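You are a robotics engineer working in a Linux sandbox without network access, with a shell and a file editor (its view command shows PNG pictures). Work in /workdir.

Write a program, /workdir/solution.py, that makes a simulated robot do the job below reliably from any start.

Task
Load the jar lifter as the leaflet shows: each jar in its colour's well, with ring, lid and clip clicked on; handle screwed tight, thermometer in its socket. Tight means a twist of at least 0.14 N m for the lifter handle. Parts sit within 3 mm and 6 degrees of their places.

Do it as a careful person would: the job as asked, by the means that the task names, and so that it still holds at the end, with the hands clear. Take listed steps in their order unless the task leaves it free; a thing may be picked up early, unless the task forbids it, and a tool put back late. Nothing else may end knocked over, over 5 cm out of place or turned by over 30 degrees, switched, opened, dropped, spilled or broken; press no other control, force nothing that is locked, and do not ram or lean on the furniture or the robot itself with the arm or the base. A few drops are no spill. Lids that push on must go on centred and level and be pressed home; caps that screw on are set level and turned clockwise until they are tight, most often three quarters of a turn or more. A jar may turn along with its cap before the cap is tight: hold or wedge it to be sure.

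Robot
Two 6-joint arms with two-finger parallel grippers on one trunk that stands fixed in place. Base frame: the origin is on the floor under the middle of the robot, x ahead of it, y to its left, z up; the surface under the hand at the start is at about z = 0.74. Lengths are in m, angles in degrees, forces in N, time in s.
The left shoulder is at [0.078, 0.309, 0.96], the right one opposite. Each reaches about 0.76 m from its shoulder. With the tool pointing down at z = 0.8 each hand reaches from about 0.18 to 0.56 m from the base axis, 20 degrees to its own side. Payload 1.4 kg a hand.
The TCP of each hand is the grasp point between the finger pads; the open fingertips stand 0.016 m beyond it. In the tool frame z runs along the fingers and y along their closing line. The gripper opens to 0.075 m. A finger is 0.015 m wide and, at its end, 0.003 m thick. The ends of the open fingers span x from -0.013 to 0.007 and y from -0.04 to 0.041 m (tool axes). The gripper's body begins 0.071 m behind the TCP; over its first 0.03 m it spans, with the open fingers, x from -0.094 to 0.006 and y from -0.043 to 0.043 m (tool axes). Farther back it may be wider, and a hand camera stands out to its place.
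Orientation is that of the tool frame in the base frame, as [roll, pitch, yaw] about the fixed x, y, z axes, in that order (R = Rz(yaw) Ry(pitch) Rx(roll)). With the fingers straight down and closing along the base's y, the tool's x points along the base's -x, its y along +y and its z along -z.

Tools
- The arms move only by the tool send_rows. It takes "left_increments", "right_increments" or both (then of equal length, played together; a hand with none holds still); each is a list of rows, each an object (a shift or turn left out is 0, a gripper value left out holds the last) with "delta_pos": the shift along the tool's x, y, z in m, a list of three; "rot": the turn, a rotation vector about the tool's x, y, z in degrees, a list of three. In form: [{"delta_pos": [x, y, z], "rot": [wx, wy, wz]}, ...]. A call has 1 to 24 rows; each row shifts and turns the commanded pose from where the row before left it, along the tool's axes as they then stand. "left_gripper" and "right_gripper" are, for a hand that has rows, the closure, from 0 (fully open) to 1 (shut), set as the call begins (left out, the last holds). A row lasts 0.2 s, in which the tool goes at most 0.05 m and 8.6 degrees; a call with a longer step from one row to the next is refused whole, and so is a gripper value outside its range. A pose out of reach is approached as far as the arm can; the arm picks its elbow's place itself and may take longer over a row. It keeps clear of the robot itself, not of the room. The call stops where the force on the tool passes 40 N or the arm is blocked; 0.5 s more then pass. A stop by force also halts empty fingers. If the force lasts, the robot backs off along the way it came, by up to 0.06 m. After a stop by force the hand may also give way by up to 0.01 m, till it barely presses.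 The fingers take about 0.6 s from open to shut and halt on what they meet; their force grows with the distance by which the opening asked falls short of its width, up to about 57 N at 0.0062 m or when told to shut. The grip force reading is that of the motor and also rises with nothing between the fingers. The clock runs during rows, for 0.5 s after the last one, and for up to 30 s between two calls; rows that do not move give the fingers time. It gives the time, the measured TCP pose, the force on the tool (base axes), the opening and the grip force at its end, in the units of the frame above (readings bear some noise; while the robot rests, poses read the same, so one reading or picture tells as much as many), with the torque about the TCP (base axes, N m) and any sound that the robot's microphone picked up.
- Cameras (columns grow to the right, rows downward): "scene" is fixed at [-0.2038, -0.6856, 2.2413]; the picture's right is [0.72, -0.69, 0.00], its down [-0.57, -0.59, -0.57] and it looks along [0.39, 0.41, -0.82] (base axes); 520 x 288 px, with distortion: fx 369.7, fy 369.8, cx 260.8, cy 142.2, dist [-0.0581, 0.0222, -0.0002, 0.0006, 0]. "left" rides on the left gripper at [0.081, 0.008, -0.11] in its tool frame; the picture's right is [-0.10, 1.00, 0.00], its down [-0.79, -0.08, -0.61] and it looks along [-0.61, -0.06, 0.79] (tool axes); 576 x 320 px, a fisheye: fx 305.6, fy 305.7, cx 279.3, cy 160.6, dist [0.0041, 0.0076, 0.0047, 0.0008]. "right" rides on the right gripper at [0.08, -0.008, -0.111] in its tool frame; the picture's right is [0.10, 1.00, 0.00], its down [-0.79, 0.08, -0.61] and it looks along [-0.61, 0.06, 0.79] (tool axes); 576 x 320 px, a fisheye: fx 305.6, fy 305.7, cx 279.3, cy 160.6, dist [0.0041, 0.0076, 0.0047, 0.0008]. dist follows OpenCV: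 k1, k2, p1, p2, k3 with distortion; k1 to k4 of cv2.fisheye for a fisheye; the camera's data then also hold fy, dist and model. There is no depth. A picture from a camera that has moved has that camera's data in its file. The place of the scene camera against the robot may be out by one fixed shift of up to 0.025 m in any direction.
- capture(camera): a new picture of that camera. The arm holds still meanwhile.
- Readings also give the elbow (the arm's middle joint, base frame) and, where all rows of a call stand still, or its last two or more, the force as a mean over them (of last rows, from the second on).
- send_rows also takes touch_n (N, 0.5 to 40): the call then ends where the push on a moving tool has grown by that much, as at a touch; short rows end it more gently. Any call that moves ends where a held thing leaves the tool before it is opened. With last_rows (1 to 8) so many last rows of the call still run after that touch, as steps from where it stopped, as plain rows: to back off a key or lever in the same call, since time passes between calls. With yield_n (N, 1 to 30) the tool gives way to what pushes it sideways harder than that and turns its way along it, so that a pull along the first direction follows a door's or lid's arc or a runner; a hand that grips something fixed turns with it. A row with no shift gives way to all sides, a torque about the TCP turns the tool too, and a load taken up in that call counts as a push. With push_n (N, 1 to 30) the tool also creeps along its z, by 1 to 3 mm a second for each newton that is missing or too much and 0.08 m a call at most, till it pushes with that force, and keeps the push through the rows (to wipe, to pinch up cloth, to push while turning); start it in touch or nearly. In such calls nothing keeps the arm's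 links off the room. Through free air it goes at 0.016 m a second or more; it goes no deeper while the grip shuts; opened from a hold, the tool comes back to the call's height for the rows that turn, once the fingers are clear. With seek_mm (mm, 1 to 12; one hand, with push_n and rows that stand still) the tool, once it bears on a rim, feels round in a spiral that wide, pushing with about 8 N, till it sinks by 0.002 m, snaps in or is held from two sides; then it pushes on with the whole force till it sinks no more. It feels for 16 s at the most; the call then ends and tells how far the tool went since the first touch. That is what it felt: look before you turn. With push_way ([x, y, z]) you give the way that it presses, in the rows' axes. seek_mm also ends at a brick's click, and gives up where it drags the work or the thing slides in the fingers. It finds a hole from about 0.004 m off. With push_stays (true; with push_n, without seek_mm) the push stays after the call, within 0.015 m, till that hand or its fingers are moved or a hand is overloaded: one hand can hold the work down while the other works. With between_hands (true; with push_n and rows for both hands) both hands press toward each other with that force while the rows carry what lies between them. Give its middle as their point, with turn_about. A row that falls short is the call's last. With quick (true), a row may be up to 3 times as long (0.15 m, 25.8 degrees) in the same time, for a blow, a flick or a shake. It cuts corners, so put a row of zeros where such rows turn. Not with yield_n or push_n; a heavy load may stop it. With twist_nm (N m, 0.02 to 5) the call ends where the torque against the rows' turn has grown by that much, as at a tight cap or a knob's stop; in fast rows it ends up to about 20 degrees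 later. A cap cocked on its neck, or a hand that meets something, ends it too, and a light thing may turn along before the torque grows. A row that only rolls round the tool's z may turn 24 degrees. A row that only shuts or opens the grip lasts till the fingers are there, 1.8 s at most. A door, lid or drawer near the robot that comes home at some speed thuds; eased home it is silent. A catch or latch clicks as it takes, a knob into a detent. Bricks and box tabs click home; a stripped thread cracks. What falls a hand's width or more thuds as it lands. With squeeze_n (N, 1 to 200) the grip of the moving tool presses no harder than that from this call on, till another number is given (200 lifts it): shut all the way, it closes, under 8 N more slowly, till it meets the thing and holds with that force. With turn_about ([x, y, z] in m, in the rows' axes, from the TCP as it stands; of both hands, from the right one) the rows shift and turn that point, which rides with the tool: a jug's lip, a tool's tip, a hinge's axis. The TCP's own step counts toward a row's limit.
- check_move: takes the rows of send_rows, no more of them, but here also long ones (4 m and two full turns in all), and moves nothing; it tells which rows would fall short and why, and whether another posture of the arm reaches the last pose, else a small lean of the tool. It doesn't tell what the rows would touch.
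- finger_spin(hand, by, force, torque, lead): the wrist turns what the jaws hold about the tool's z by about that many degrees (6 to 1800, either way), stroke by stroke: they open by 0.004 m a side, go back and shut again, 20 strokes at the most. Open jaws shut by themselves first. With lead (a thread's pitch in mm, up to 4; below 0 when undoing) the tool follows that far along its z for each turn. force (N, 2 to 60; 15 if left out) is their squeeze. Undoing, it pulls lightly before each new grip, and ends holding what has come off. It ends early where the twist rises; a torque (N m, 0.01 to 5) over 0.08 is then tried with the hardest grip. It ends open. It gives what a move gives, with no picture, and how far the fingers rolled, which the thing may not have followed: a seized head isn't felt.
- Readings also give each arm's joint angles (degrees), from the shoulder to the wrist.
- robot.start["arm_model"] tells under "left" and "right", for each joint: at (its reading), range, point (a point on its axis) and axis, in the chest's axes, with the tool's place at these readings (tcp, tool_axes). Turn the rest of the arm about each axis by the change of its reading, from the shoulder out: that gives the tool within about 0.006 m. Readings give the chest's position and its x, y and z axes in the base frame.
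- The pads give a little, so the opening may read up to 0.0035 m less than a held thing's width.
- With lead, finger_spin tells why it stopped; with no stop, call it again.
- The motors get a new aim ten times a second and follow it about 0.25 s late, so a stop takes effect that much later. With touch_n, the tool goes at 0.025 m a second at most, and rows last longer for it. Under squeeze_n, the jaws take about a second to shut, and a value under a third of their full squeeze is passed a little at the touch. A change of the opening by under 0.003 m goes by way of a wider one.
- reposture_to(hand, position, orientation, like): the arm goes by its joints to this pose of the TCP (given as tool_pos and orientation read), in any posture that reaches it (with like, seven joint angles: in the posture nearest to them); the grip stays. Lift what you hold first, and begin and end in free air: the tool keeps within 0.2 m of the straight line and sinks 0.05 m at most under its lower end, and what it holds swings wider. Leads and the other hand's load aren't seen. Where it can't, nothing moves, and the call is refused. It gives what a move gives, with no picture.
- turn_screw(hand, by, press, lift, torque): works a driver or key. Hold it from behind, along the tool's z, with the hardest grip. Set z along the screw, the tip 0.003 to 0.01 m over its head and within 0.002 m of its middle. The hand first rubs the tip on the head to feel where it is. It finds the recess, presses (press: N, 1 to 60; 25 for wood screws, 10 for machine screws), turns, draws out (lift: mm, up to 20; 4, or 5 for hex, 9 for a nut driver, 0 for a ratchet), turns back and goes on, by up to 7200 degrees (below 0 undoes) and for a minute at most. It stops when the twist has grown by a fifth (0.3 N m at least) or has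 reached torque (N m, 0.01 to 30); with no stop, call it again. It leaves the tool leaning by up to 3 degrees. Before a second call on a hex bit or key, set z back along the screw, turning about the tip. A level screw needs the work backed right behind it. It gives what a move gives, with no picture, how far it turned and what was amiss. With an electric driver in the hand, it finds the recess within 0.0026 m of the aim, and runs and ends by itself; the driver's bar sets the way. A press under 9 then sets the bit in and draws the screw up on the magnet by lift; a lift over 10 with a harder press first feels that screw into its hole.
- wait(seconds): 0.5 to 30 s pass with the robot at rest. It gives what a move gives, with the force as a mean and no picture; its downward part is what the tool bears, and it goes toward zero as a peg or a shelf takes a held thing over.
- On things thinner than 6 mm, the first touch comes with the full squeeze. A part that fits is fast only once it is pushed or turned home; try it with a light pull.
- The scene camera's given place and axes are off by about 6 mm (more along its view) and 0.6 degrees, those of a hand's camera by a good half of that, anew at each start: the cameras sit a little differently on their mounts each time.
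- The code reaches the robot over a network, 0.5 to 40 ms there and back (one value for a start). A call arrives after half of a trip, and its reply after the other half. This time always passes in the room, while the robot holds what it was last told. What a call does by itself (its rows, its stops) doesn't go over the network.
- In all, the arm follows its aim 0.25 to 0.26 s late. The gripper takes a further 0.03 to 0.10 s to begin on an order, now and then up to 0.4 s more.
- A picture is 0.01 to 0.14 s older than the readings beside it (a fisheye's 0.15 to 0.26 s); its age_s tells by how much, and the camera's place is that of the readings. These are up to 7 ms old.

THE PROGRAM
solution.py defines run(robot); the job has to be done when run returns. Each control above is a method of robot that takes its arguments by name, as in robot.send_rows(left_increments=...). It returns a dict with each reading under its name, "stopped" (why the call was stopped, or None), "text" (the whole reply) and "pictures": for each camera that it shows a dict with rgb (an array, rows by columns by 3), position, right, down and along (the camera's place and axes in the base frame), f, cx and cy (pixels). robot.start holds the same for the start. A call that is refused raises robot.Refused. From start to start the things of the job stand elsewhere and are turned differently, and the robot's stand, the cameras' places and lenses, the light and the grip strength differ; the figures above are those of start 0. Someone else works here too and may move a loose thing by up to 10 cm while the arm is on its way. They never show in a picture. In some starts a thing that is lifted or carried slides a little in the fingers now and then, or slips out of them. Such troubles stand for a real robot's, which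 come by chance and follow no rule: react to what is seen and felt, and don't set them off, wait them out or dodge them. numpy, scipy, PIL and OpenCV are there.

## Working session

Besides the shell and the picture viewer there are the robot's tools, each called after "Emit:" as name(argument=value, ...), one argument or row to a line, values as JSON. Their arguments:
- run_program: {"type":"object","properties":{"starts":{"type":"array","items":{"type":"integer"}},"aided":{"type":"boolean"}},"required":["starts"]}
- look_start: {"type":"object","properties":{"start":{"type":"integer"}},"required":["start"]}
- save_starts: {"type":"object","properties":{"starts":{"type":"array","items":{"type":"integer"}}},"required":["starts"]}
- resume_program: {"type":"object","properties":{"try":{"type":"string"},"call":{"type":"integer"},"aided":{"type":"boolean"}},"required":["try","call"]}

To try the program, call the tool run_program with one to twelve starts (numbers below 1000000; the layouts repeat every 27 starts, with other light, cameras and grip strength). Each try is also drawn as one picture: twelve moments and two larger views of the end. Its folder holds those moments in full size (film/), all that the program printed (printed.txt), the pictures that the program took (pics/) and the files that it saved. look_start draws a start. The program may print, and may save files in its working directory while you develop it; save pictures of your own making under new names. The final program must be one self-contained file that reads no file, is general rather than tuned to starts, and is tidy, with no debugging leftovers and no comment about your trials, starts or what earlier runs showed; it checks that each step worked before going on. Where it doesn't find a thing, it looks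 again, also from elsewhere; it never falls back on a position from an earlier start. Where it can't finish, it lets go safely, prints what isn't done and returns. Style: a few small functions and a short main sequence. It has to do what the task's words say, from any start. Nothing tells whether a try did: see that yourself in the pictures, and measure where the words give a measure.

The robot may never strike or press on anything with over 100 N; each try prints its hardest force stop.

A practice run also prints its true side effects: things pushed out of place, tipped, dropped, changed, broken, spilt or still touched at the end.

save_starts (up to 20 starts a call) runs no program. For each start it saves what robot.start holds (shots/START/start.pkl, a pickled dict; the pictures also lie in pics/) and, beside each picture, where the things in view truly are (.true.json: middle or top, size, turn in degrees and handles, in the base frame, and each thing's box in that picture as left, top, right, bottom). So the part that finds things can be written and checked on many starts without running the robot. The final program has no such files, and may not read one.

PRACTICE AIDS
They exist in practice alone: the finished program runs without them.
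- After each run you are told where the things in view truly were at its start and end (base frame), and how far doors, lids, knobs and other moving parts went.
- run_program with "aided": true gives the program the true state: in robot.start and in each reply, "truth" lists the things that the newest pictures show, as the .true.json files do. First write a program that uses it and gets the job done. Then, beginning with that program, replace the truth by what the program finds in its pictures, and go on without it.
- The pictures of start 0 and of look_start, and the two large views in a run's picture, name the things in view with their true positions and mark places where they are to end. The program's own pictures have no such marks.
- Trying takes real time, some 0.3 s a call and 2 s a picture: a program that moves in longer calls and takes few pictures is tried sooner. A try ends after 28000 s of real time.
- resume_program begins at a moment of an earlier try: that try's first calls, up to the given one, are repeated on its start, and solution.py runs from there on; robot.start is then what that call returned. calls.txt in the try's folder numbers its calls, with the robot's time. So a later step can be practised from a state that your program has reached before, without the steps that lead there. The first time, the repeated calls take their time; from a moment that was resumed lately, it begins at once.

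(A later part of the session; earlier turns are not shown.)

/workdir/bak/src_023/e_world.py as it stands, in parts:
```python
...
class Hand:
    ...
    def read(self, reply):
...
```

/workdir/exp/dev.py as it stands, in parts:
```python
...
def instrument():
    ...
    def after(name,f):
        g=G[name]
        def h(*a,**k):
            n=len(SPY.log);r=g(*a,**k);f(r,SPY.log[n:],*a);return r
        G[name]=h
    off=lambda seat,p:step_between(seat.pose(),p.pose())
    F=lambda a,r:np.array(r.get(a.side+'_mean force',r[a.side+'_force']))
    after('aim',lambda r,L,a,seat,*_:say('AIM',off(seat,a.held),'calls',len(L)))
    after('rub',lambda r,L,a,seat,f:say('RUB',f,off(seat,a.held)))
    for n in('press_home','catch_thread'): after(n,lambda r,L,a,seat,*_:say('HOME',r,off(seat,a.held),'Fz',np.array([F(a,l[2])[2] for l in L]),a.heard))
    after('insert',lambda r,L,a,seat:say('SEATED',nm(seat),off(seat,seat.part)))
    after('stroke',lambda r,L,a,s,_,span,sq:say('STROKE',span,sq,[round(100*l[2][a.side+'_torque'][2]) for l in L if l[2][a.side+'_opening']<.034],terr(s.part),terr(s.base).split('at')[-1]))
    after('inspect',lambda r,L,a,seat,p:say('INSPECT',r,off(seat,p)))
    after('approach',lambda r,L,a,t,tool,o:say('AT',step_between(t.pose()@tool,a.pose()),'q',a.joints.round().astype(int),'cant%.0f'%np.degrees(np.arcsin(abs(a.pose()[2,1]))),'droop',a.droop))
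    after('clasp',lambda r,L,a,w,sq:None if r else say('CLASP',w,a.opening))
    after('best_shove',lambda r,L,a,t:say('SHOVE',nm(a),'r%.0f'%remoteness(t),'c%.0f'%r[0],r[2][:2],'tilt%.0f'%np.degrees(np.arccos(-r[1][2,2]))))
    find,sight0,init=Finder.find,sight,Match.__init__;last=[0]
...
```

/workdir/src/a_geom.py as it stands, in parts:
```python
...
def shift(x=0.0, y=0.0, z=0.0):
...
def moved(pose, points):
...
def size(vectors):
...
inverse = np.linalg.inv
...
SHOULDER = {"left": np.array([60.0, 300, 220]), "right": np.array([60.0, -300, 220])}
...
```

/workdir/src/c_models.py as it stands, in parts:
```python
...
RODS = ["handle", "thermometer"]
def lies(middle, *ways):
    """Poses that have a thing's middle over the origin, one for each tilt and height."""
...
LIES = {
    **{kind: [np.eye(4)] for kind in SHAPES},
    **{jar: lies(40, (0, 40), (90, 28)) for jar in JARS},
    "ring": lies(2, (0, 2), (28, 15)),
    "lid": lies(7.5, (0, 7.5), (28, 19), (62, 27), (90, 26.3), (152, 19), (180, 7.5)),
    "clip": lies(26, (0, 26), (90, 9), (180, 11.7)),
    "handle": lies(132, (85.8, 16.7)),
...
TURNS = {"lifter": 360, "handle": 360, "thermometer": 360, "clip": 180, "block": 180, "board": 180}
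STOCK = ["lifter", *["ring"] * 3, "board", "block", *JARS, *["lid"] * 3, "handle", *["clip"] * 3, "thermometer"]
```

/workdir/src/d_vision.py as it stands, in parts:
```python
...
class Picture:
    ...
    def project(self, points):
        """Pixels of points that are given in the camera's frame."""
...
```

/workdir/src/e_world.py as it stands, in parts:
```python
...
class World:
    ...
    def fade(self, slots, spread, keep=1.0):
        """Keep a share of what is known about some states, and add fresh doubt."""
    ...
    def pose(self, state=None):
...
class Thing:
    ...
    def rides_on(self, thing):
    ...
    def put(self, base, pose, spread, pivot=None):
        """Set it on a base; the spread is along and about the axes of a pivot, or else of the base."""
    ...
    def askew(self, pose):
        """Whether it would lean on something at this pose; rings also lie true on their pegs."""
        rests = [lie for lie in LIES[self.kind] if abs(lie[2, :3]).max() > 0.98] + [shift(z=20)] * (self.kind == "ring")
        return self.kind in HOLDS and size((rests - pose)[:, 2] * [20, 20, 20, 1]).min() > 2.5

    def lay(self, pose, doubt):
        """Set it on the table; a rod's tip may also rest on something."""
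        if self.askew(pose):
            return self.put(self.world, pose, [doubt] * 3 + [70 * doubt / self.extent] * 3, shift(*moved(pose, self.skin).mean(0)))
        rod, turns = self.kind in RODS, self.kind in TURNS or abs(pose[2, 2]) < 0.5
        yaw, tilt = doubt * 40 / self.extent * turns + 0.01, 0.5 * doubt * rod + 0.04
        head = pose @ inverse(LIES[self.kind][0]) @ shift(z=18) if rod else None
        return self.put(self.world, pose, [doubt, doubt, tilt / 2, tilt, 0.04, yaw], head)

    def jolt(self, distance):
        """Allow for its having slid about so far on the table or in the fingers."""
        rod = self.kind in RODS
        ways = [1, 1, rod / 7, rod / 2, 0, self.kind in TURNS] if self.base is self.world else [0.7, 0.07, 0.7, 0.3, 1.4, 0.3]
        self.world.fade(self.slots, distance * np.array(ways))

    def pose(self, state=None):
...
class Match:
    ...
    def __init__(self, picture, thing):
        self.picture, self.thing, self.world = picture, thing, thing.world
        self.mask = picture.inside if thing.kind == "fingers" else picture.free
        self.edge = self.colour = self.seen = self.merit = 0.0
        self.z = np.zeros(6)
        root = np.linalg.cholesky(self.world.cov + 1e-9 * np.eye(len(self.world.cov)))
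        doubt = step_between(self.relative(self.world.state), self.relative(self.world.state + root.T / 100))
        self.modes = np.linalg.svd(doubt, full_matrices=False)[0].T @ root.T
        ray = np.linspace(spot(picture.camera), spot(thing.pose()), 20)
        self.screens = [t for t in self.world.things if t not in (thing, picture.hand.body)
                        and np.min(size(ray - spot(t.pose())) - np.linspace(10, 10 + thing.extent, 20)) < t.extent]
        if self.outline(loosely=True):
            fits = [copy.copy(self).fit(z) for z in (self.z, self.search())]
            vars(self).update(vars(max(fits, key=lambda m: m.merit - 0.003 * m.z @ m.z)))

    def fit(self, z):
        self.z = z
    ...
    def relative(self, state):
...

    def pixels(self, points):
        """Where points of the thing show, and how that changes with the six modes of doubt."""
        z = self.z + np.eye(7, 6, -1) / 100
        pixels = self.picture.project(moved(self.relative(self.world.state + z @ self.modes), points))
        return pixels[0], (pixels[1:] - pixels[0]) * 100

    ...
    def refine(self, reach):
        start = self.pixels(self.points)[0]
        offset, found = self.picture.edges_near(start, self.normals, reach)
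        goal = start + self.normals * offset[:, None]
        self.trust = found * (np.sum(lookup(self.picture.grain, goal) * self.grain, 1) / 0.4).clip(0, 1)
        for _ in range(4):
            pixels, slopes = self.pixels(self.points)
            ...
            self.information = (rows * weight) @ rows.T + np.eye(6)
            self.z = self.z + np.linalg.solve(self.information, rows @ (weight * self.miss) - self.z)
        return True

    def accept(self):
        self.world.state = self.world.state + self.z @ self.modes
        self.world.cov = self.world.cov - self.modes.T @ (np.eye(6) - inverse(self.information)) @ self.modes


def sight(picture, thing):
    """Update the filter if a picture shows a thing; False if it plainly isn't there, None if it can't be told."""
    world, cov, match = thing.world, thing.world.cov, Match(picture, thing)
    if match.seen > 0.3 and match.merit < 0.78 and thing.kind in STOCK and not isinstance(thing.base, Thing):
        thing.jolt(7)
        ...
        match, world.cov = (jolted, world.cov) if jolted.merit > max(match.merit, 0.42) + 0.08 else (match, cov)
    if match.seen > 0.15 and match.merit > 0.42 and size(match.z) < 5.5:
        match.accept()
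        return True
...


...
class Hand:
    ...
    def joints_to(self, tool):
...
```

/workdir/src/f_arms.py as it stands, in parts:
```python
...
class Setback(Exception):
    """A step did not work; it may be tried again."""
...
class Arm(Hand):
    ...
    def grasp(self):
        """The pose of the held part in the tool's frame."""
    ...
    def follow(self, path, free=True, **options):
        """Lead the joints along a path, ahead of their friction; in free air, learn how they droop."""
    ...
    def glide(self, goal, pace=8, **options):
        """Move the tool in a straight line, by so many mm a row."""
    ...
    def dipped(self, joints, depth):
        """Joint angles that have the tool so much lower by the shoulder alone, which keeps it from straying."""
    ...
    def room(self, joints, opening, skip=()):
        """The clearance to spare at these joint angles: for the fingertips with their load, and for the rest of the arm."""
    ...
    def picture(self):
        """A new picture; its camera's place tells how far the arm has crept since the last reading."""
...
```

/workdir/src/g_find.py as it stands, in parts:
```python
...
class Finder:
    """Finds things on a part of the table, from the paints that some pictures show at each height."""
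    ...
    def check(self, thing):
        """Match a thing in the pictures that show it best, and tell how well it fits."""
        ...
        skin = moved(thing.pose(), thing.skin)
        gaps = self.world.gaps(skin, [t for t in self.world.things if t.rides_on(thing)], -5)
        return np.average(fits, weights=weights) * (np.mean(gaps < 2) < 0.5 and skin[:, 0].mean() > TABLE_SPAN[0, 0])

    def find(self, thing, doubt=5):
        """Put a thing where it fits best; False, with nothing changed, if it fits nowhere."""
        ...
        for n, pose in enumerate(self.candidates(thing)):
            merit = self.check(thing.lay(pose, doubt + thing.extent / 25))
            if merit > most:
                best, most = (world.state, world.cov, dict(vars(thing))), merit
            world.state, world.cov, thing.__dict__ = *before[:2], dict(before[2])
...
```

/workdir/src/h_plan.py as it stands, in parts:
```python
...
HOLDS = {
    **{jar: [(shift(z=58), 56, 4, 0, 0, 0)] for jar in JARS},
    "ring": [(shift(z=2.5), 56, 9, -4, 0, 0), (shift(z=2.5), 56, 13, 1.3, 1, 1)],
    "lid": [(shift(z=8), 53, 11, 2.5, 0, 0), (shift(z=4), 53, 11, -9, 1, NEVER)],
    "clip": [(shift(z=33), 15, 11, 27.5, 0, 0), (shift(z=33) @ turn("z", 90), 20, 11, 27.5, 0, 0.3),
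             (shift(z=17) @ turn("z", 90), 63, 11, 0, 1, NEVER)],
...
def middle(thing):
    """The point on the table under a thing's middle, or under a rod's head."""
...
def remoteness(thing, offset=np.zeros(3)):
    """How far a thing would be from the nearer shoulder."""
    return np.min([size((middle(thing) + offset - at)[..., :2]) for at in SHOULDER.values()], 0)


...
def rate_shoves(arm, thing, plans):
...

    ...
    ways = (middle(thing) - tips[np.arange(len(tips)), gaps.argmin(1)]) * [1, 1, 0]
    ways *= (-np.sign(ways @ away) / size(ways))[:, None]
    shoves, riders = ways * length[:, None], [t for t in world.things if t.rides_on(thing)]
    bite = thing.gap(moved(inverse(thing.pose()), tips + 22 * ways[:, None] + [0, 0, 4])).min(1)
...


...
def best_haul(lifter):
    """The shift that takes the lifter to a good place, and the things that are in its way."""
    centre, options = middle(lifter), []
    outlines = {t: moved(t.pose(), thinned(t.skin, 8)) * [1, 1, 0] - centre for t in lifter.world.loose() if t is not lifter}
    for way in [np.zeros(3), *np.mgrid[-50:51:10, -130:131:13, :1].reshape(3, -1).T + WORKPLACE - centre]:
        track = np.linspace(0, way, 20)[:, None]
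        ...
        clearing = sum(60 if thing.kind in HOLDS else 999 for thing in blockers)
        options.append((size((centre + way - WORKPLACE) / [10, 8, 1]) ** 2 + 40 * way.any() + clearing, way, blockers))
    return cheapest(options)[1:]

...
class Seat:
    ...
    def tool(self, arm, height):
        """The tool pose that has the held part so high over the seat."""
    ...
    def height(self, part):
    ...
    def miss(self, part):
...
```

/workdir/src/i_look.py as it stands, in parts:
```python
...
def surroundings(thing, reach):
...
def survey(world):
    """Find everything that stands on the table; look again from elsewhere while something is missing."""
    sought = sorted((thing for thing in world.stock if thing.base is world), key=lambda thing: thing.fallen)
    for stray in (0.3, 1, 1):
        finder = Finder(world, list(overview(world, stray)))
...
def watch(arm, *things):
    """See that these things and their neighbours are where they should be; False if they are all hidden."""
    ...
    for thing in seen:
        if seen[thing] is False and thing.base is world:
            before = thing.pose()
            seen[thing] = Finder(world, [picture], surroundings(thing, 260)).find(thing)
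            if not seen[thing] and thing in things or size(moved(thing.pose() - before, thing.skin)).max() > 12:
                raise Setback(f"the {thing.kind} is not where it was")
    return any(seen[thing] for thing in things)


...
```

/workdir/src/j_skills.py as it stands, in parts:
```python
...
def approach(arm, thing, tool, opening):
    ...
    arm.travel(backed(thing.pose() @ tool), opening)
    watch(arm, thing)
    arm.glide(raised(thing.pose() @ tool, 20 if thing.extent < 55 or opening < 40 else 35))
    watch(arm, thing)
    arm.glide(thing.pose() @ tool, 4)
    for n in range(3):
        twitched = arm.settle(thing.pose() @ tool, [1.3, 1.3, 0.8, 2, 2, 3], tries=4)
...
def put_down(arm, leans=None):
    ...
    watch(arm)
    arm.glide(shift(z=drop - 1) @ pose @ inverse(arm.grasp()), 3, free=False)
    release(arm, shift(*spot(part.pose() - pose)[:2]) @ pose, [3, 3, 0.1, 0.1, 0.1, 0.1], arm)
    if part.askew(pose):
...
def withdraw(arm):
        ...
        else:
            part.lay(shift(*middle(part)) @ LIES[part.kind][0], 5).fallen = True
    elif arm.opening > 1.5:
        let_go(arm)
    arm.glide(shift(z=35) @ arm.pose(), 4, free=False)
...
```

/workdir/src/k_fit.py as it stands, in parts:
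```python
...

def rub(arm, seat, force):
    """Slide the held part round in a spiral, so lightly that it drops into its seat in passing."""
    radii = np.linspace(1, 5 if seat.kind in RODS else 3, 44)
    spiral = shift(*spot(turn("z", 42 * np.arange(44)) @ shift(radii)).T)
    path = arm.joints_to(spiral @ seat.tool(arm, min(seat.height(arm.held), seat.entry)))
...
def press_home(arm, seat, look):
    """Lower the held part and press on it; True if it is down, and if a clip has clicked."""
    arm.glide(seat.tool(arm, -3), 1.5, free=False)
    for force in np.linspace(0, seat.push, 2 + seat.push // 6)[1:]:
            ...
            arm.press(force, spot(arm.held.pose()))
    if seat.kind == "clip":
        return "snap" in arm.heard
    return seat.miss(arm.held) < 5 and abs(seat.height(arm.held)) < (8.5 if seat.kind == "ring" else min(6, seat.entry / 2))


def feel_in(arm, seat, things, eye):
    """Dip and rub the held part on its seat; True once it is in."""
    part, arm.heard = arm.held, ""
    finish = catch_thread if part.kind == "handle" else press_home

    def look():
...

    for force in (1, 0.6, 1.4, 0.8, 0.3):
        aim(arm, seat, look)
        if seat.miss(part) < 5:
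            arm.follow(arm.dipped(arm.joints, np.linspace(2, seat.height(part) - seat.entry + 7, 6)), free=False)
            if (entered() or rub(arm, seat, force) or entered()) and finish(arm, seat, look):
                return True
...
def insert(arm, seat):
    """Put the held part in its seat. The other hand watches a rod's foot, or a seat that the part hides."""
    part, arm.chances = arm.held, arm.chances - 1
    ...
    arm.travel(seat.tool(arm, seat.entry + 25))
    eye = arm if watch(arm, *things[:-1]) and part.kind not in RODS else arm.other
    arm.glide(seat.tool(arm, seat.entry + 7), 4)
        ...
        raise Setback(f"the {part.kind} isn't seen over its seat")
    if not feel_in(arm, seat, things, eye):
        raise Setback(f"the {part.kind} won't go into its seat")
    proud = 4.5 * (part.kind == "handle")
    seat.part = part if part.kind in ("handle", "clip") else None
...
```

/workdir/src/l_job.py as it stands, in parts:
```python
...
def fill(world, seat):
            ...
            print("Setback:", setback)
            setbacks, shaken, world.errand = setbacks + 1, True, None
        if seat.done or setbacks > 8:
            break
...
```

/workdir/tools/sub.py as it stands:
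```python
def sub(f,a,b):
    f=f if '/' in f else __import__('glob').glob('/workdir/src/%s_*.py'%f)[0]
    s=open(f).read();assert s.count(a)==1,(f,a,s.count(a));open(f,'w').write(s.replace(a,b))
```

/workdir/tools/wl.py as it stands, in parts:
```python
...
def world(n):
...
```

```bash
cd /workdir && cat > /tmp/e.py <<'EOF'
exec(open('/workdir/tools/sub.py').read())
# A
sub('e','''            vars(self).update(vars(max(fits, key=lambda m: m.merit - 0.003 * m.z @ m.z)))
''','''            vars(self).update(vars(max(fits, key=lambda m: m.merit - 0.003 * m.z @ m.z)))
            self.merit *= size(self.z) < 5.5
''')
sub('e','''    if match.seen > 0.15 and match.merit > 0.42 and size(match.z) < 5.5:''','''    if match.seen > 0.15 and match.merit > 0.42:''')
# G
sub('e','''        """Whether it would lean on something at this pose; rings also lie true on their pegs."""
        rests = [lie for lie in LIES[self.kind] if abs(lie[2, :3]).max() > 0.98] + [shift(z=20)] * (self.kind == "ring")
''','''        """Whether it, or a rod's head, would lean on something at this pose; rings also lie true on their pegs."""
        if self.kind in RODS:
            return (pose @ inverse(LIES[self.kind][0]))[2, 3] > 4
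        rests = [lie for lie in LIES[self.kind] if abs(lie[2, :3]).max() > 0.98] + [shift(z=20)] * (self.kind == "ring")
''')
sub('e','''        head = pose @ inverse(LIES[self.kind][0]) @ shift(z=18) if rod else None
        return self.put(self.world, pose, [doubt, doubt, tilt / 2, tilt, 0.04, yaw], head)
''','''        head = pose @ inverse(LIES[self.kind][0]) @ shift(z=18)
        level = shift(z=rod * (18 - head[2, 3]))
        return self.put(self.world, level @ pose, [doubt, doubt, 0.02 + rod / 2, tilt, 0.04, yaw], level @ head if rod else None)
''')
sub('e','''        rod = self.kind in RODS
        ways = [1, 1, rod / 7, rod / 2, 0, self.kind in TURNS] if self.base is self.world else [0.7, 0.07, 0.7, 0.3, 1.4, 0.3]
        self.world.fade(self.slots, distance * np.array(ways))
''','''        on_table, in_fingers = [1, 1, 0, (self.kind in RODS) / 2, 0, self.kind in TURNS], [0.7, 0.07, 0.7, 0.3, 1.4, 0.3]
        self.world.fade(self.slots, distance * np.array(on_table if self.base is self.world else in_fingers))
''')
sub('e','''    def pixels(self, points):
        """Where points of the thing show, and how that changes with the six modes of doubt."""
        z = self.z + np.eye(7, 6, -1) / 100
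        pixels = self.picture.project(moved(self.relative(self.world.state + z @ self.modes), points))
''','''    def states(self):
        """The filter's state for this fit, and that state changed a little by each of the six modes of doubt."""
        return self.world.state + (self.z + np.eye(7, 6, -1) / 100) @ self.modes

    def pixels(self, points):
        """Where points of the thing show, and how that changes with the modes."""
        pixels = self.picture.project(moved(self.relative(self.states()), points))
''')
sub('e','''            self.z = self.z + np.linalg.solve(self.information, rows @ (weight * self.miss) - self.z)
        return True
''','''            self.z = self.z + np.linalg.solve(self.information, rows @ (weight * self.miss) - self.z)
            if self.thing.kind in RODS:
                self.keep_above_table()
        return True

    def keep_above_table(self):
        heights = (self.thing.pose(self.states()) - LIES[self.thing.kind][0])[:, 2, 3]
        slopes = (heights[1:] - heights[0]) * 100
        way = np.linalg.solve(self.information, slopes)
        self.z = self.z - way * min(0, heights[0]) / (slopes @ way + 0.01)
''')
# B, E
sub('g','''[t for t in self.world.things if t.rides_on(thing)], -5)''','''[t for t in self.world.things if t.rides_on(thing) or t.kind not in STOCK], -5)''')
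sub('g','''            merit = self.check(thing.lay(pose, doubt + thing.extent / 25))
''','''            merit = self.check(thing.lay(pose, doubt + thing.extent / 25))
            merit -= 0.2 * (thing.fallen and n > 0 and pose[0, 3] > 730)  # at the table's back stand printed things
''')
# C
sub('i','''        if seen[thing] is False and thing.base is world:
            before = thing.pose()
            seen[thing] = Finder(world, [picture], surroundings(thing, 260)).find(thing)
            if not seen[thing] and thing in things or size(moved(thing.pose() - before, thing.skin)).max() > 12:
                raise Setback(f"the {thing.kind} is not where it was")
''','''        if seen[thing] is False and thing.base is world:
            before = thing.pose()
            seen[thing] = not thing.fallen and Finder(world, [picture], surroundings(thing, 260)).find(thing)
            if not seen[thing] and thing in things or size(moved(thing.pose() - before, thing.skin)).max() > 12:
                thing.fallen = thing.kind in HOLDS
                raise Setback(f"the {thing.kind} is not where it was")
''')
# D
sub('i','''    sought = sorted((thing for thing in world.stock if thing.base is world), key=lambda thing: thing.fallen)
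''','''    sought = [thing for thing in world.stock if thing.base is world and (thing.fallen or not thing.askew(thing.pose()))]
    sought.sort(key=lambda thing: thing.fallen)
''')
sub('l','''            setbacks, shaken, world.errand = setbacks + 1, True, None
''','''            setbacks, shaken, world.stale, world.errand = setbacks + 1, True, True, None
''')
sub('j','''        else:
            part.lay(shift(*middle(part)) @ LIES[part.kind][0], 5).fallen = True
''','''        else:
            over_lifter = size(middle(part) - middle(arm.world.lifter)) < 100
            part.lay(part.pose() if over_lifter else shift(*middle(part)) @ LIES[part.kind][0], 5).fallen = True
''')
# F
sub('j','''    watch(arm, thing)
    arm.glide(thing.pose() @ tool, 4)
''','''    watch(arm, thing)
    if arm.room(arm.joints_to(thing.pose() @ tool), opening, [thing]).min() < -4:
        raise Setback(f"the way to the {thing.kind} isn't free after all")
    arm.glide(thing.pose() @ tool, 4)
''')
# H
sub('j','''    arm.glide(shift(z=drop - 1) @ pose @ inverse(arm.grasp()), 3, free=False)
''','''    arm.glide(shift(z=drop) @ pose @ inverse(arm.grasp()), 3, free=False)
    arm.follow([arm.dipped(arm.joints, max(0, (part.pose() - pose)[2, 3] - drop + 2))], free=False)
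''')
# I, J
sub('k','''def rub(arm, seat, force):
    """Slide the held part round in a spiral, so lightly that it drops into its seat in passing."""
    radii = np.linspace(1, 5 if seat.kind in RODS else 3, 44)
''','''def rub(arm, seat, force, radius):
    """Slide the held part round in a spiral, so lightly that it drops into its seat in passing."""
    radii = np.linspace(1, 5 if seat.kind in RODS else radius, 44)
''')
sub('k','''    """Lower the held part and press on it; True if it is down, and if a clip has clicked."""
''','''    """Lower the held part and press on it, no further than to a click; True if it is down."""
''')
sub('k','''    if seat.kind == "clip":
        return "snap" in arm.heard
    return seat.miss(arm.held) < 5 and abs(seat.height(arm.held)) < (8.5 if seat.kind == "ring" else min(6, seat.entry / 2))
''','''    leeway = 8.5 if seat.kind in ("ring", "clip") else min(6, seat.entry / 2)
    return seat.miss(arm.held) < (9 if seat.kind == "clip" else 5) and abs(seat.height(arm.held)) < leeway


def click_on(arm, seat, look):
    """Press a clip down and rub it about till it clicks. It may yet click as it is eased off, and then lifts its jar."""
    press_home(arm, seat, look)
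    if "snap" not in arm.heard:
        rub(arm, seat, 4, 4)
    if "snap" not in arm.heard:
        arm.glide(seat.tool(arm, 7), 1.5, free=False)
    return "snap" in arm.heard and press_home(arm, seat, look)
''')
sub('k','''    finish = catch_thread if part.kind == "handle" else press_home
''','''    finish = {"handle": catch_thread, "clip": click_on}.get(part.kind, press_home)
''')
sub('k','''    for force in (1, 0.6, 1.4, 0.8, 0.3):
''','''    for force, radius in [(1, 3), (0.6, 5), (1.4, 4), (0.8, 3), (0.3, 5)][:3 if eye is arm else 5]:
''')
sub('k','''rub(arm, seat, force) or''','''rub(arm, seat, force, radius) or''')
sub('k','''    """Put the held part in its seat. The other hand watches a rod's foot, or a seat that the part hides."""''','''    """Put the held part in its seat. The other hand watches a rod's foot, a seat that the part hides, or a second try."""''')
sub('k','''and part.kind not in RODS else arm.other''','''and part.kind not in RODS and arm.chances else arm.other''')
sub('k','''    if not feel_in(arm, seat, things, eye):
''','''    if not feel_in(arm, seat, things, eye):
        part.jolt(3)
''')
# K
sub('h','''    centre, options = middle(lifter), []
''','''    centre, bother, options = middle(lifter), 25 + 15 * sum(t.rides_on(lifter) for t in lifter.world.things), []
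''')
sub('h','np.mgrid[-50:51:10, -130:131:13, :1]','np.mgrid[-20:81:10, -130:131:13, :1]')
sub('h','+ 40 * way.any()','+ bother * way.any()')
# L
sub('c','''lies(2, (0, 2), (28, 15))''','''lies(2, (0, 2), (28, 15), (70, 27))''')
sub('c','''(90, 9), (180, 11.7))''','''(90, 9), (122, 12.5), (180, 11.7))''')
# M
sub('h','''    """How far a thing would be from the nearer shoulder."""
    return np.min([size((middle(thing) + offset - at)[..., :2]) for at in SHOULDER.values()], 0)
''','''    """How far a thing would be from the nearer shoulder; a place close under the robot counts as far too."""
    place = middle(thing) + offset
    return np.maximum(np.min([size((place - at)[..., :2]) for at in SHOULDER.values()], 0), 950 - 2 * place[..., 0])
''')
sub('h','''    ways *= (-np.sign(ways @ away) / size(ways))[:, None]
''','''    ways *= (np.sign(remoteness(thing, -ways) - remoteness(thing, ways)) / size(ways))[:, None]
''')
EOF
python3 /tmp/e.py; grep -n "self.base, self.pivot, self.place" src/e_world.py; sed -i "s/after('rub',lambda r,L,a,seat,f:/after('rub',lambda r,L,a,seat,f,_:/" exp/dev.py
```

```text
61:        self.base, self.pivot, self.place = world, np.eye(4), np.eye(4)
```

```bash
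cd /workdir && wc -l src/*.py && cat mk && cat src/a_geom.py src/b_shapes.py src/c_models.py
```

```text
  140 src/a_geom.py
  135 src/b_shapes.py
   40 src/c_models.py
   88 src/d_vision.py
  273 src/e_world.py
  208 src/f_arms.py
   99 src/g_find.py
  246 src/h_plan.py
  131 src/i_look.py
  177 src/j_skills.py
  158 src/k_fit.py
   86 src/l_job.py
 1781 total
#!/bin/sh
cd /workdir; cat src/[a-y]_*.py exp/dev.py exp/common.py "$@" > solution.py
"""Load the jar lifter: handle, jars, rings, lids, clips, thermometer.

Lengths are in mm and angles in degrees; z is measured from the table top. A pose is a 4 x 4
matrix, and most functions take stacks of them. One Kalman filter holds the errors of both arms and
the poses of all things; each picture updates it by matching the things' edges.
"""
import collections
import copy
import functools
import itertools

import cv2
import numpy as np
from scipy.optimize import differential_evolution
from scipy.spatial import ConvexHull
from scipy.spatial.transform import Rotation

# ---------------------------------------------------------------------------------------- poses


def shift(x=0.0, y=0.0, z=0.0):
    pose = np.zeros((*np.broadcast(x, y, z).shape, 4, 4)) + np.eye(4)
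    pose[..., 0, 3], pose[..., 1, 3], pose[..., 2, 3] = x, y, z
    return pose


def turn(axis, angle):
    i, j = {"x": (1, 2), "y": (2, 0), "z": (0, 1)}[axis]
    pose = shift(np.zeros(np.shape(angle)))
    pose[..., i, i] = pose[..., j, j] = np.cos(np.radians(angle))
    pose[..., j, i] = np.sin(np.radians(angle))
    pose[..., i, j] = -pose[..., j, i]
    return pose


def nudged(pose, step):
    """The pose shifted by step[:3] and turned about its own origin by the vector step[3:]."""
    step = np.asarray(step, float)
    out = shift(*np.moveaxis(step[..., :3], -1, 0)) @ pose
    out[..., :3, :3] = Rotation.from_rotvec(step[..., 3:], degrees=True).as_matrix() @ pose[..., :3, :3]
    return out


def step_between(start, end):
    spin = Rotation.from_matrix(end[..., :3, :3] @ np.swapaxes(start[..., :3, :3], -1, -2))
    return np.concatenate([spot(end) - spot(start), spin.as_rotvec(degrees=True)], -1)


def spot(pose):
    return pose[..., :3, 3]


def moved(pose, points):
    return points @ np.swapaxes(pose[..., :3, :3], -1, -2) + pose[..., None, :3, 3]


def size(vectors):
    return np.sqrt(np.einsum("...i,...i", vectors, vectors))


def angle(y, x):
    return np.degrees(np.arctan2(y, x))


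inverse = np.linalg.inv
DOWN = turn("y", 180)

# ----------------------------------------------------------------------------------- kinematics

TABLE = 740.0
SHOULDER = {"left": np.array([60.0, 300, 220]), "right": np.array([60.0, -300, 220])}
AXES = "zyyyxz"
LINKS = [shift(20), shift(z=264), shift(245, 0, 60), shift(z=-74), shift(), shift(-44, 0, -166.3) @ DOWN]
LOWEST = np.array([-140, -80, -64, -175, -85, -115])
HIGHEST = np.array([140, 112, 75, -5, 85, 115])


def pose_from(position, axes):
    """A pose from the robot's readings, which are in metres from the floor."""
    pose = shift(*np.multiply(position, 1000) - [0, 0, TABLE])
    pose[:3, :3] = axes
    return pose


def frames(side, joints):
    """The frames of the six joints and, last, of the tool."""
    out = [shift(*SHOULDER[side])]
    for axis, link, joint in zip(AXES, LINKS, np.moveaxis(joints, -1, 0)):
        out[-1] = out[-1] @ turn(axis, joint)
        out.append(out[-1] @ link)
    return out


def stance_for(side, tool):
    """The arm's heading, its wrist's reach and height, and the tool's spin, tilt and cant."""
    wrist = tool @ inverse(LINKS[5])
    x, y, z = np.moveaxis(spot(wrist) - SHOULDER[side], -1, 0)
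    m = turn("z", -angle(y, x)) @ wrist
    pitch = np.arctan2(m[..., 0, 2], m[..., 2, 2])
    return np.stack([angle(y, x), np.hypot(x, y) - 20 + 74 * np.sin(pitch), z + 74 * np.cos(pitch),
                     angle(m[..., 1, 0], m[..., 0, 0]), angle(-m[..., 2, 0], size(m[..., :2, 0])),
                     angle(m[..., 2, 1], m[..., 2, 2])], -1)


def joints_at(stance):
    """Joint angles for a stance; out of reach, the elbow comes out past its limit."""
    heading, out, up, spin, tilt, cant = np.moveaxis(stance, -1, 0)
    upper, fore = 264, np.hypot(245, 60)
    bend = np.arccos(np.clip((out**2 + up**2 - upper**2 - fore**2) / (2 * upper * fore), -1, 1))
    shoulder = angle(out, up) - angle(fore * np.sin(bend), upper + fore * np.cos(bend))
    elbow, m = np.degrees(bend) - angle(245, 60), turn("z", spin) @ turn("y", tilt) @ turn("x", cant)
    return np.stack([heading, shoulder, elbow, angle(m[..., 0, 2], m[..., 2, 2]) - shoulder - elbow,
                     angle(-m[..., 1, 2], size(m[..., 1, :2])), angle(m[..., 1, 0], m[..., 1, 1])], -1)


def joints_for(side, tool):
    return joints_at(stance_for(side, tool))


def slack(joints):
    """How far the joints are from the nearest limit."""
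    return np.minimum(joints - LOWEST, HIGHEST - joints).min(-1)


def limited(joints):
    return np.clip(joints, LOWEST - 1, HIGHEST + 1)


def torques(chain, point, force):
    """Joint torques (N m) from a force (N) at a point."""
    return np.stack([np.sum(f[..., :3, "xyz".index(axis)] * np.cross(point - spot(f), force), -1)
                     for axis, f in zip(AXES, chain)], -1) / 1000


def weight_torques(chain):
    centres = spot(chain[2]), spot(chain[3]), spot(chain[6] @ shift(-41, 0, -120))
    return sum(torques(chain, centre, [0, 0, -weight]) * (np.arange(6) < bearers)
               for centre, weight, bearers in zip(centres, (12, 9, 9), (2, 3, 6)))


# --------------------------------------------------------------------------------------- shapes


def circle(radius, spacing):
    a = np.linspace(0, 2 * np.pi, max(8, int(2 * np.pi * radius / spacing)), endpoint=False)
    return np.stack([np.cos(a), np.sin(a), 0 * a], 1)


def between(start, end, spacing):
    count = max(1, round(np.linalg.norm(np.subtract(end, start)) / spacing))
    return np.linspace(start, end, 2 * count + 1)[1::2]


def line(start, end):
    """Rows of point and direction along a straight edge."""
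    return [[*point, *(end - start) / size(end - start)] for point in between(start, end, min(2, size(end - start) / 3))]


class Tube:
    """A cylinder along z, with or without a bore."""

    def __init__(self, paint, radius, low, high, bore=0, at=(0, 0)):
        self.paint, self.radius, self.low, self.high, self.bore = paint, radius, low, high, bore
        self.at = np.array([*at, 0.0])
        spacing = 4 + radius / 5
        hoops = [(r, z) for r in between(bore, radius, spacing) for z in (low, high)]
        hoops += [(radius, z) for z in between(low, high, spacing) if high > low]
        self.skin = np.vstack([self.at + circle(r, spacing) * r + [0, 0, z] for r, z in hoops])

    def edges(self, eye):
        """Rows of point and direction along the rims and along the outline seen from eye."""
        out = []
        for r, z in itertools.product({self.radius, self.bore} - {0}, (self.low, self.high)):
            ring = circle(r, 2 + r / 20)
            out.append(np.hstack([self.at + ring * r + [0, 0, z], np.cross([0, 0, 1], ring)]))
        x, y, _ = eye - self.at
        for a in np.arctan2(y, x) + np.array([-1, 1]) * np.arccos(min(1, self.radius / np.hypot(x, y))):
            foot = self.at[:2] + self.radius * np.array([np.cos(a), np.sin(a)])
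            out += [[*foot, z, 0, 0, 1] for z in between(self.low, self.high, 3)]
        return np.vstack(out)

    def passed(self, points, eye):
        """How much of the solid lies between each point and the eye."""
        p, d = points - self.at, eye - points + 1e-9
        enter, leave = np.sort([(self.low - p[:, 2]) / d[:, 2], (self.high - p[:, 2]) / d[:, 2]], 0)
        a, b, c = (np.sum(u[:, :2] * v[:, :2], 1) for u, v in ((d, d), (p, d), (p, p)))
        root = np.sqrt(np.maximum(b * b - a * (c - np.square([[self.radius], [self.bore]])), 0))
        span = np.minimum(leave, (root - b) / a).clip(0, 1) - np.maximum(enter, (-root - b) / a).clip(0, 1)
        return np.subtract(*span.clip(0)) * size(d)

    def gap(self, points):
        out = size(points[..., :2] - self.at[:2]) - self.radius
        over = np.maximum(points[..., 2] - self.high, self.low - points[..., 2])
        return np.where((out > 0) & (over > 0), np.hypot(out, over), np.maximum(out, over))


class Fruit(Tube):
    """A cylinder that shows a colour but no sharp edges."""

    def edges(self, eye):
        return np.zeros((0, 6))


class Hull:
    """The convex solid around some corners."""

    def __init__(self, paint, corners):
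        hull = ConvexHull(corners)
        self.paint, self.planes = paint, np.unique(hull.equations.round(6), axis=0)
        pairs = [(i, j) for i, near in enumerate(hull.neighbors) for j in near
                 if i < j and hull.equations[i, :3] @ hull.equations[j, :3] < 0.95]
        ends = [hull.points[np.intersect1d(*hull.simplices[[i, j]])] for i, j in pairs]
        self.lines = np.vstack([line(a, b) for a, b in ends if size(b - a) > 1])
        inner = [between(middle, (middle + 4 * corner) / 5, 9) for face in hull.points[hull.simplices]
                 for middle in [face.mean(0)] for corner in face]
        self.skin = np.vstack(inner)

    def edges(self, eye):
        return self.lines

    def passed(self, points, eye):
        rate = (eye - points) @ self.planes[:, :3].T + 1e-9
        meet = -(points @ self.planes[:, :3].T + self.planes[:, 3]) / rate
        span = np.where(rate > 0, meet, 1).min(1).clip(0, 1) - np.where(rate < 0, meet, 0).max(1).clip(0, 1)
        return span.clip(0) * size(eye - points)

    def gap(self, points):
        return np.max([points @ plane[:3] + plane[3] for plane in self.planes], 0)


class Wire:
    """A line to be matched in pictures, with no body."""
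    paint = "glass"

    def __init__(self, corners):
        self.skin, self.lines = corners, np.vstack([line(*pair) for pair in zip(corners, corners[1:])])

    def edges(self, eye):
        return self.lines


def box(paint, *spans):
    return Hull(paint, list(itertools.product(*spans)))


def finger(side, opening):
    """Four sections through a finger, from the tip back; the last corner is the front outer one."""
    sections = [(-9, 0, 1.7, 16.1), (-36.6, 1, 6.6, -11.6), (-71.5, 3, 23.8, -52.8), (-92, 3, 23.8, -62)]
    return np.array([[(x, side * (y + 0.523 * opening), z) for x in (back, 4.9) for y in (inner, outer)]
                     for back, inner, outer, z in sections])


@functools.cache
def gripper(opening):
    """The gripper in the tool frame: two pieces for each finger, rack, rail, motor, camera and bracket."""
    fingers = [Hull("black", np.vstack(finger(side, opening)[piece])) for piece in ([0, 1], [1, 2, 3]) for side in (-1, 1)]
    return fingers + [box("black", (-94, 6), (-24 - opening / 2, 35 - opening / 2), (-76, -62)),
                      box("black", (-84, -2), (-53, 53), (-86, -69)),
                      Tube("black", 30, -200, -86, at=(-44, 0)), Tube("black", 18, -131, -97, at=(84, 0)),
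                      box("black", (-20, 84), (-15, 15), (-135, -115))]


def thinned(points, spacing):
    return points[np.unique((points / spacing).round(), axis=0, return_index=True)[1]]


@functools.cache
def probes(opening):
    """Points all over the gripper, closest together at the fingertips."""
    solids = gripper(opening)
    points = np.vstack([s.edges(np.ones(3))[:, :3] for s in solids] + [s.skin for s in solids])
    tips = [finger(side, opening)[0] for side in (-1, 1)]
    return np.vstack([*tips, thinned(points[points[:, 2] > -15], 7), thinned(points[points[:, 2] <= -15], 18)])


WELLS = {"green": (0, 62), "orange": (53.7, -31), "purple": (-53.7, -31)}
JARS = {"gooseberry jar": ("green", "green"), "apricot jar": ("orange", "apricot"), "plum jar": ("purple", "purple")}
SOCKET = (0, -78)
SHAPES = {
    "lifter": [Tube("grey", 98.3, 4, 12), Tube("any", 9, 12, 42, 3.9, SOCKET), Tube("any", 8.5, 12, 25.2),
               Tube("any", 2.7, 25.2, 35.2), *(Tube(paint, 34.1, 12, 27.7, 29, at) for paint, at in WELLS.items())],
    **{jar: [Tube("glass", 28, 0, 70.6), Tube("any", 18.6, 73, 82.5), Fruit(paint, 18.6, 82.5, 82.5), Fruit(paint, 18, 2, 60)]
       for jar, (_, paint) in JARS.items()},
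    "ring": [Tube("red", 28, 0, 4, 22.5)],
    "lid": [Tube("gold", 24, 12.2, 15), Tube("gold", 26.3, 0, 12.2), Tube("glass", 21.6, 0, 0.1)],
    "clip": [box("black", (-10.2, 10.2), (-7.5, 7.5), (26.4, 37.7)), box("steel", (-31.6, 31.6), (-9, 9), (26, 26.4)),
             box("any", (31.2, 31.6), (-9, 9), (0, 26)), box("any", (-31.6, -31.2), (-9, 9), (0, 26))],
    "handle": [Tube("any", 11.9, 142.3, 146), Tube("black", 15.8, 122, 142.3), Tube("steel", 6.8, 0, 122, 3.3)],
    "thermometer": [Tube("steel", 18.9, 113.2, 126), Tube("steel", 3, 0, 113.2)],
    "block": [box("brown", (-65, 65), (-35, 35), (0, 38))],
    "board": [box("brown", (-125, 125), (-36, 36), (0, 8)), *(Tube("any", 20.5, 8, 24, 0, (x, 0)) for x in (-86, 0, 86))],
    "shelf": [box("black", (-120, 140), (-460, 460), (90, 165))],
}
RODS = ["handle", "thermometer"]


def lies(middle, *ways):
    """Poses that have a thing's middle over the origin, one for each tilt and height."""
    return [shift(z=height) @ turn("x", tilt) @ shift(z=-middle) for tilt, height in ways]


# How things come to lie, the usual way first; a rod's head counts as its middle.
LIES = {
    **{kind: [np.eye(4)] for kind in SHAPES},
    **{jar: lies(40, (0, 40), (90, 28)) for jar in JARS},
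    "ring": lies(2, (0, 2), (28, 15), (70, 27)),
    "lid": lies(7.5, (0, 7.5), (28, 19), (62, 27), (90, 26.3), (152, 19), (180, 7.5)),
    "clip": lies(26, (0, 26), (90, 9), (122, 12.5), (180, 11.7)),
    "handle": lies(132, (85.8, 16.7)),
    "thermometer": lies(120, (82, 19.7)),
}
# After how many degrees each thing that isn't round looks the same again.
TURNS = {"lifter": 360, "handle": 360, "thermometer": 360, "clip": 180, "block": 180, "board": 180}
STOCK = ["lifter", *["ring"] * 3, "board", "block", *JARS, *["lid"] * 3, "handle", *["clip"] * 3, "thermometer"]
```

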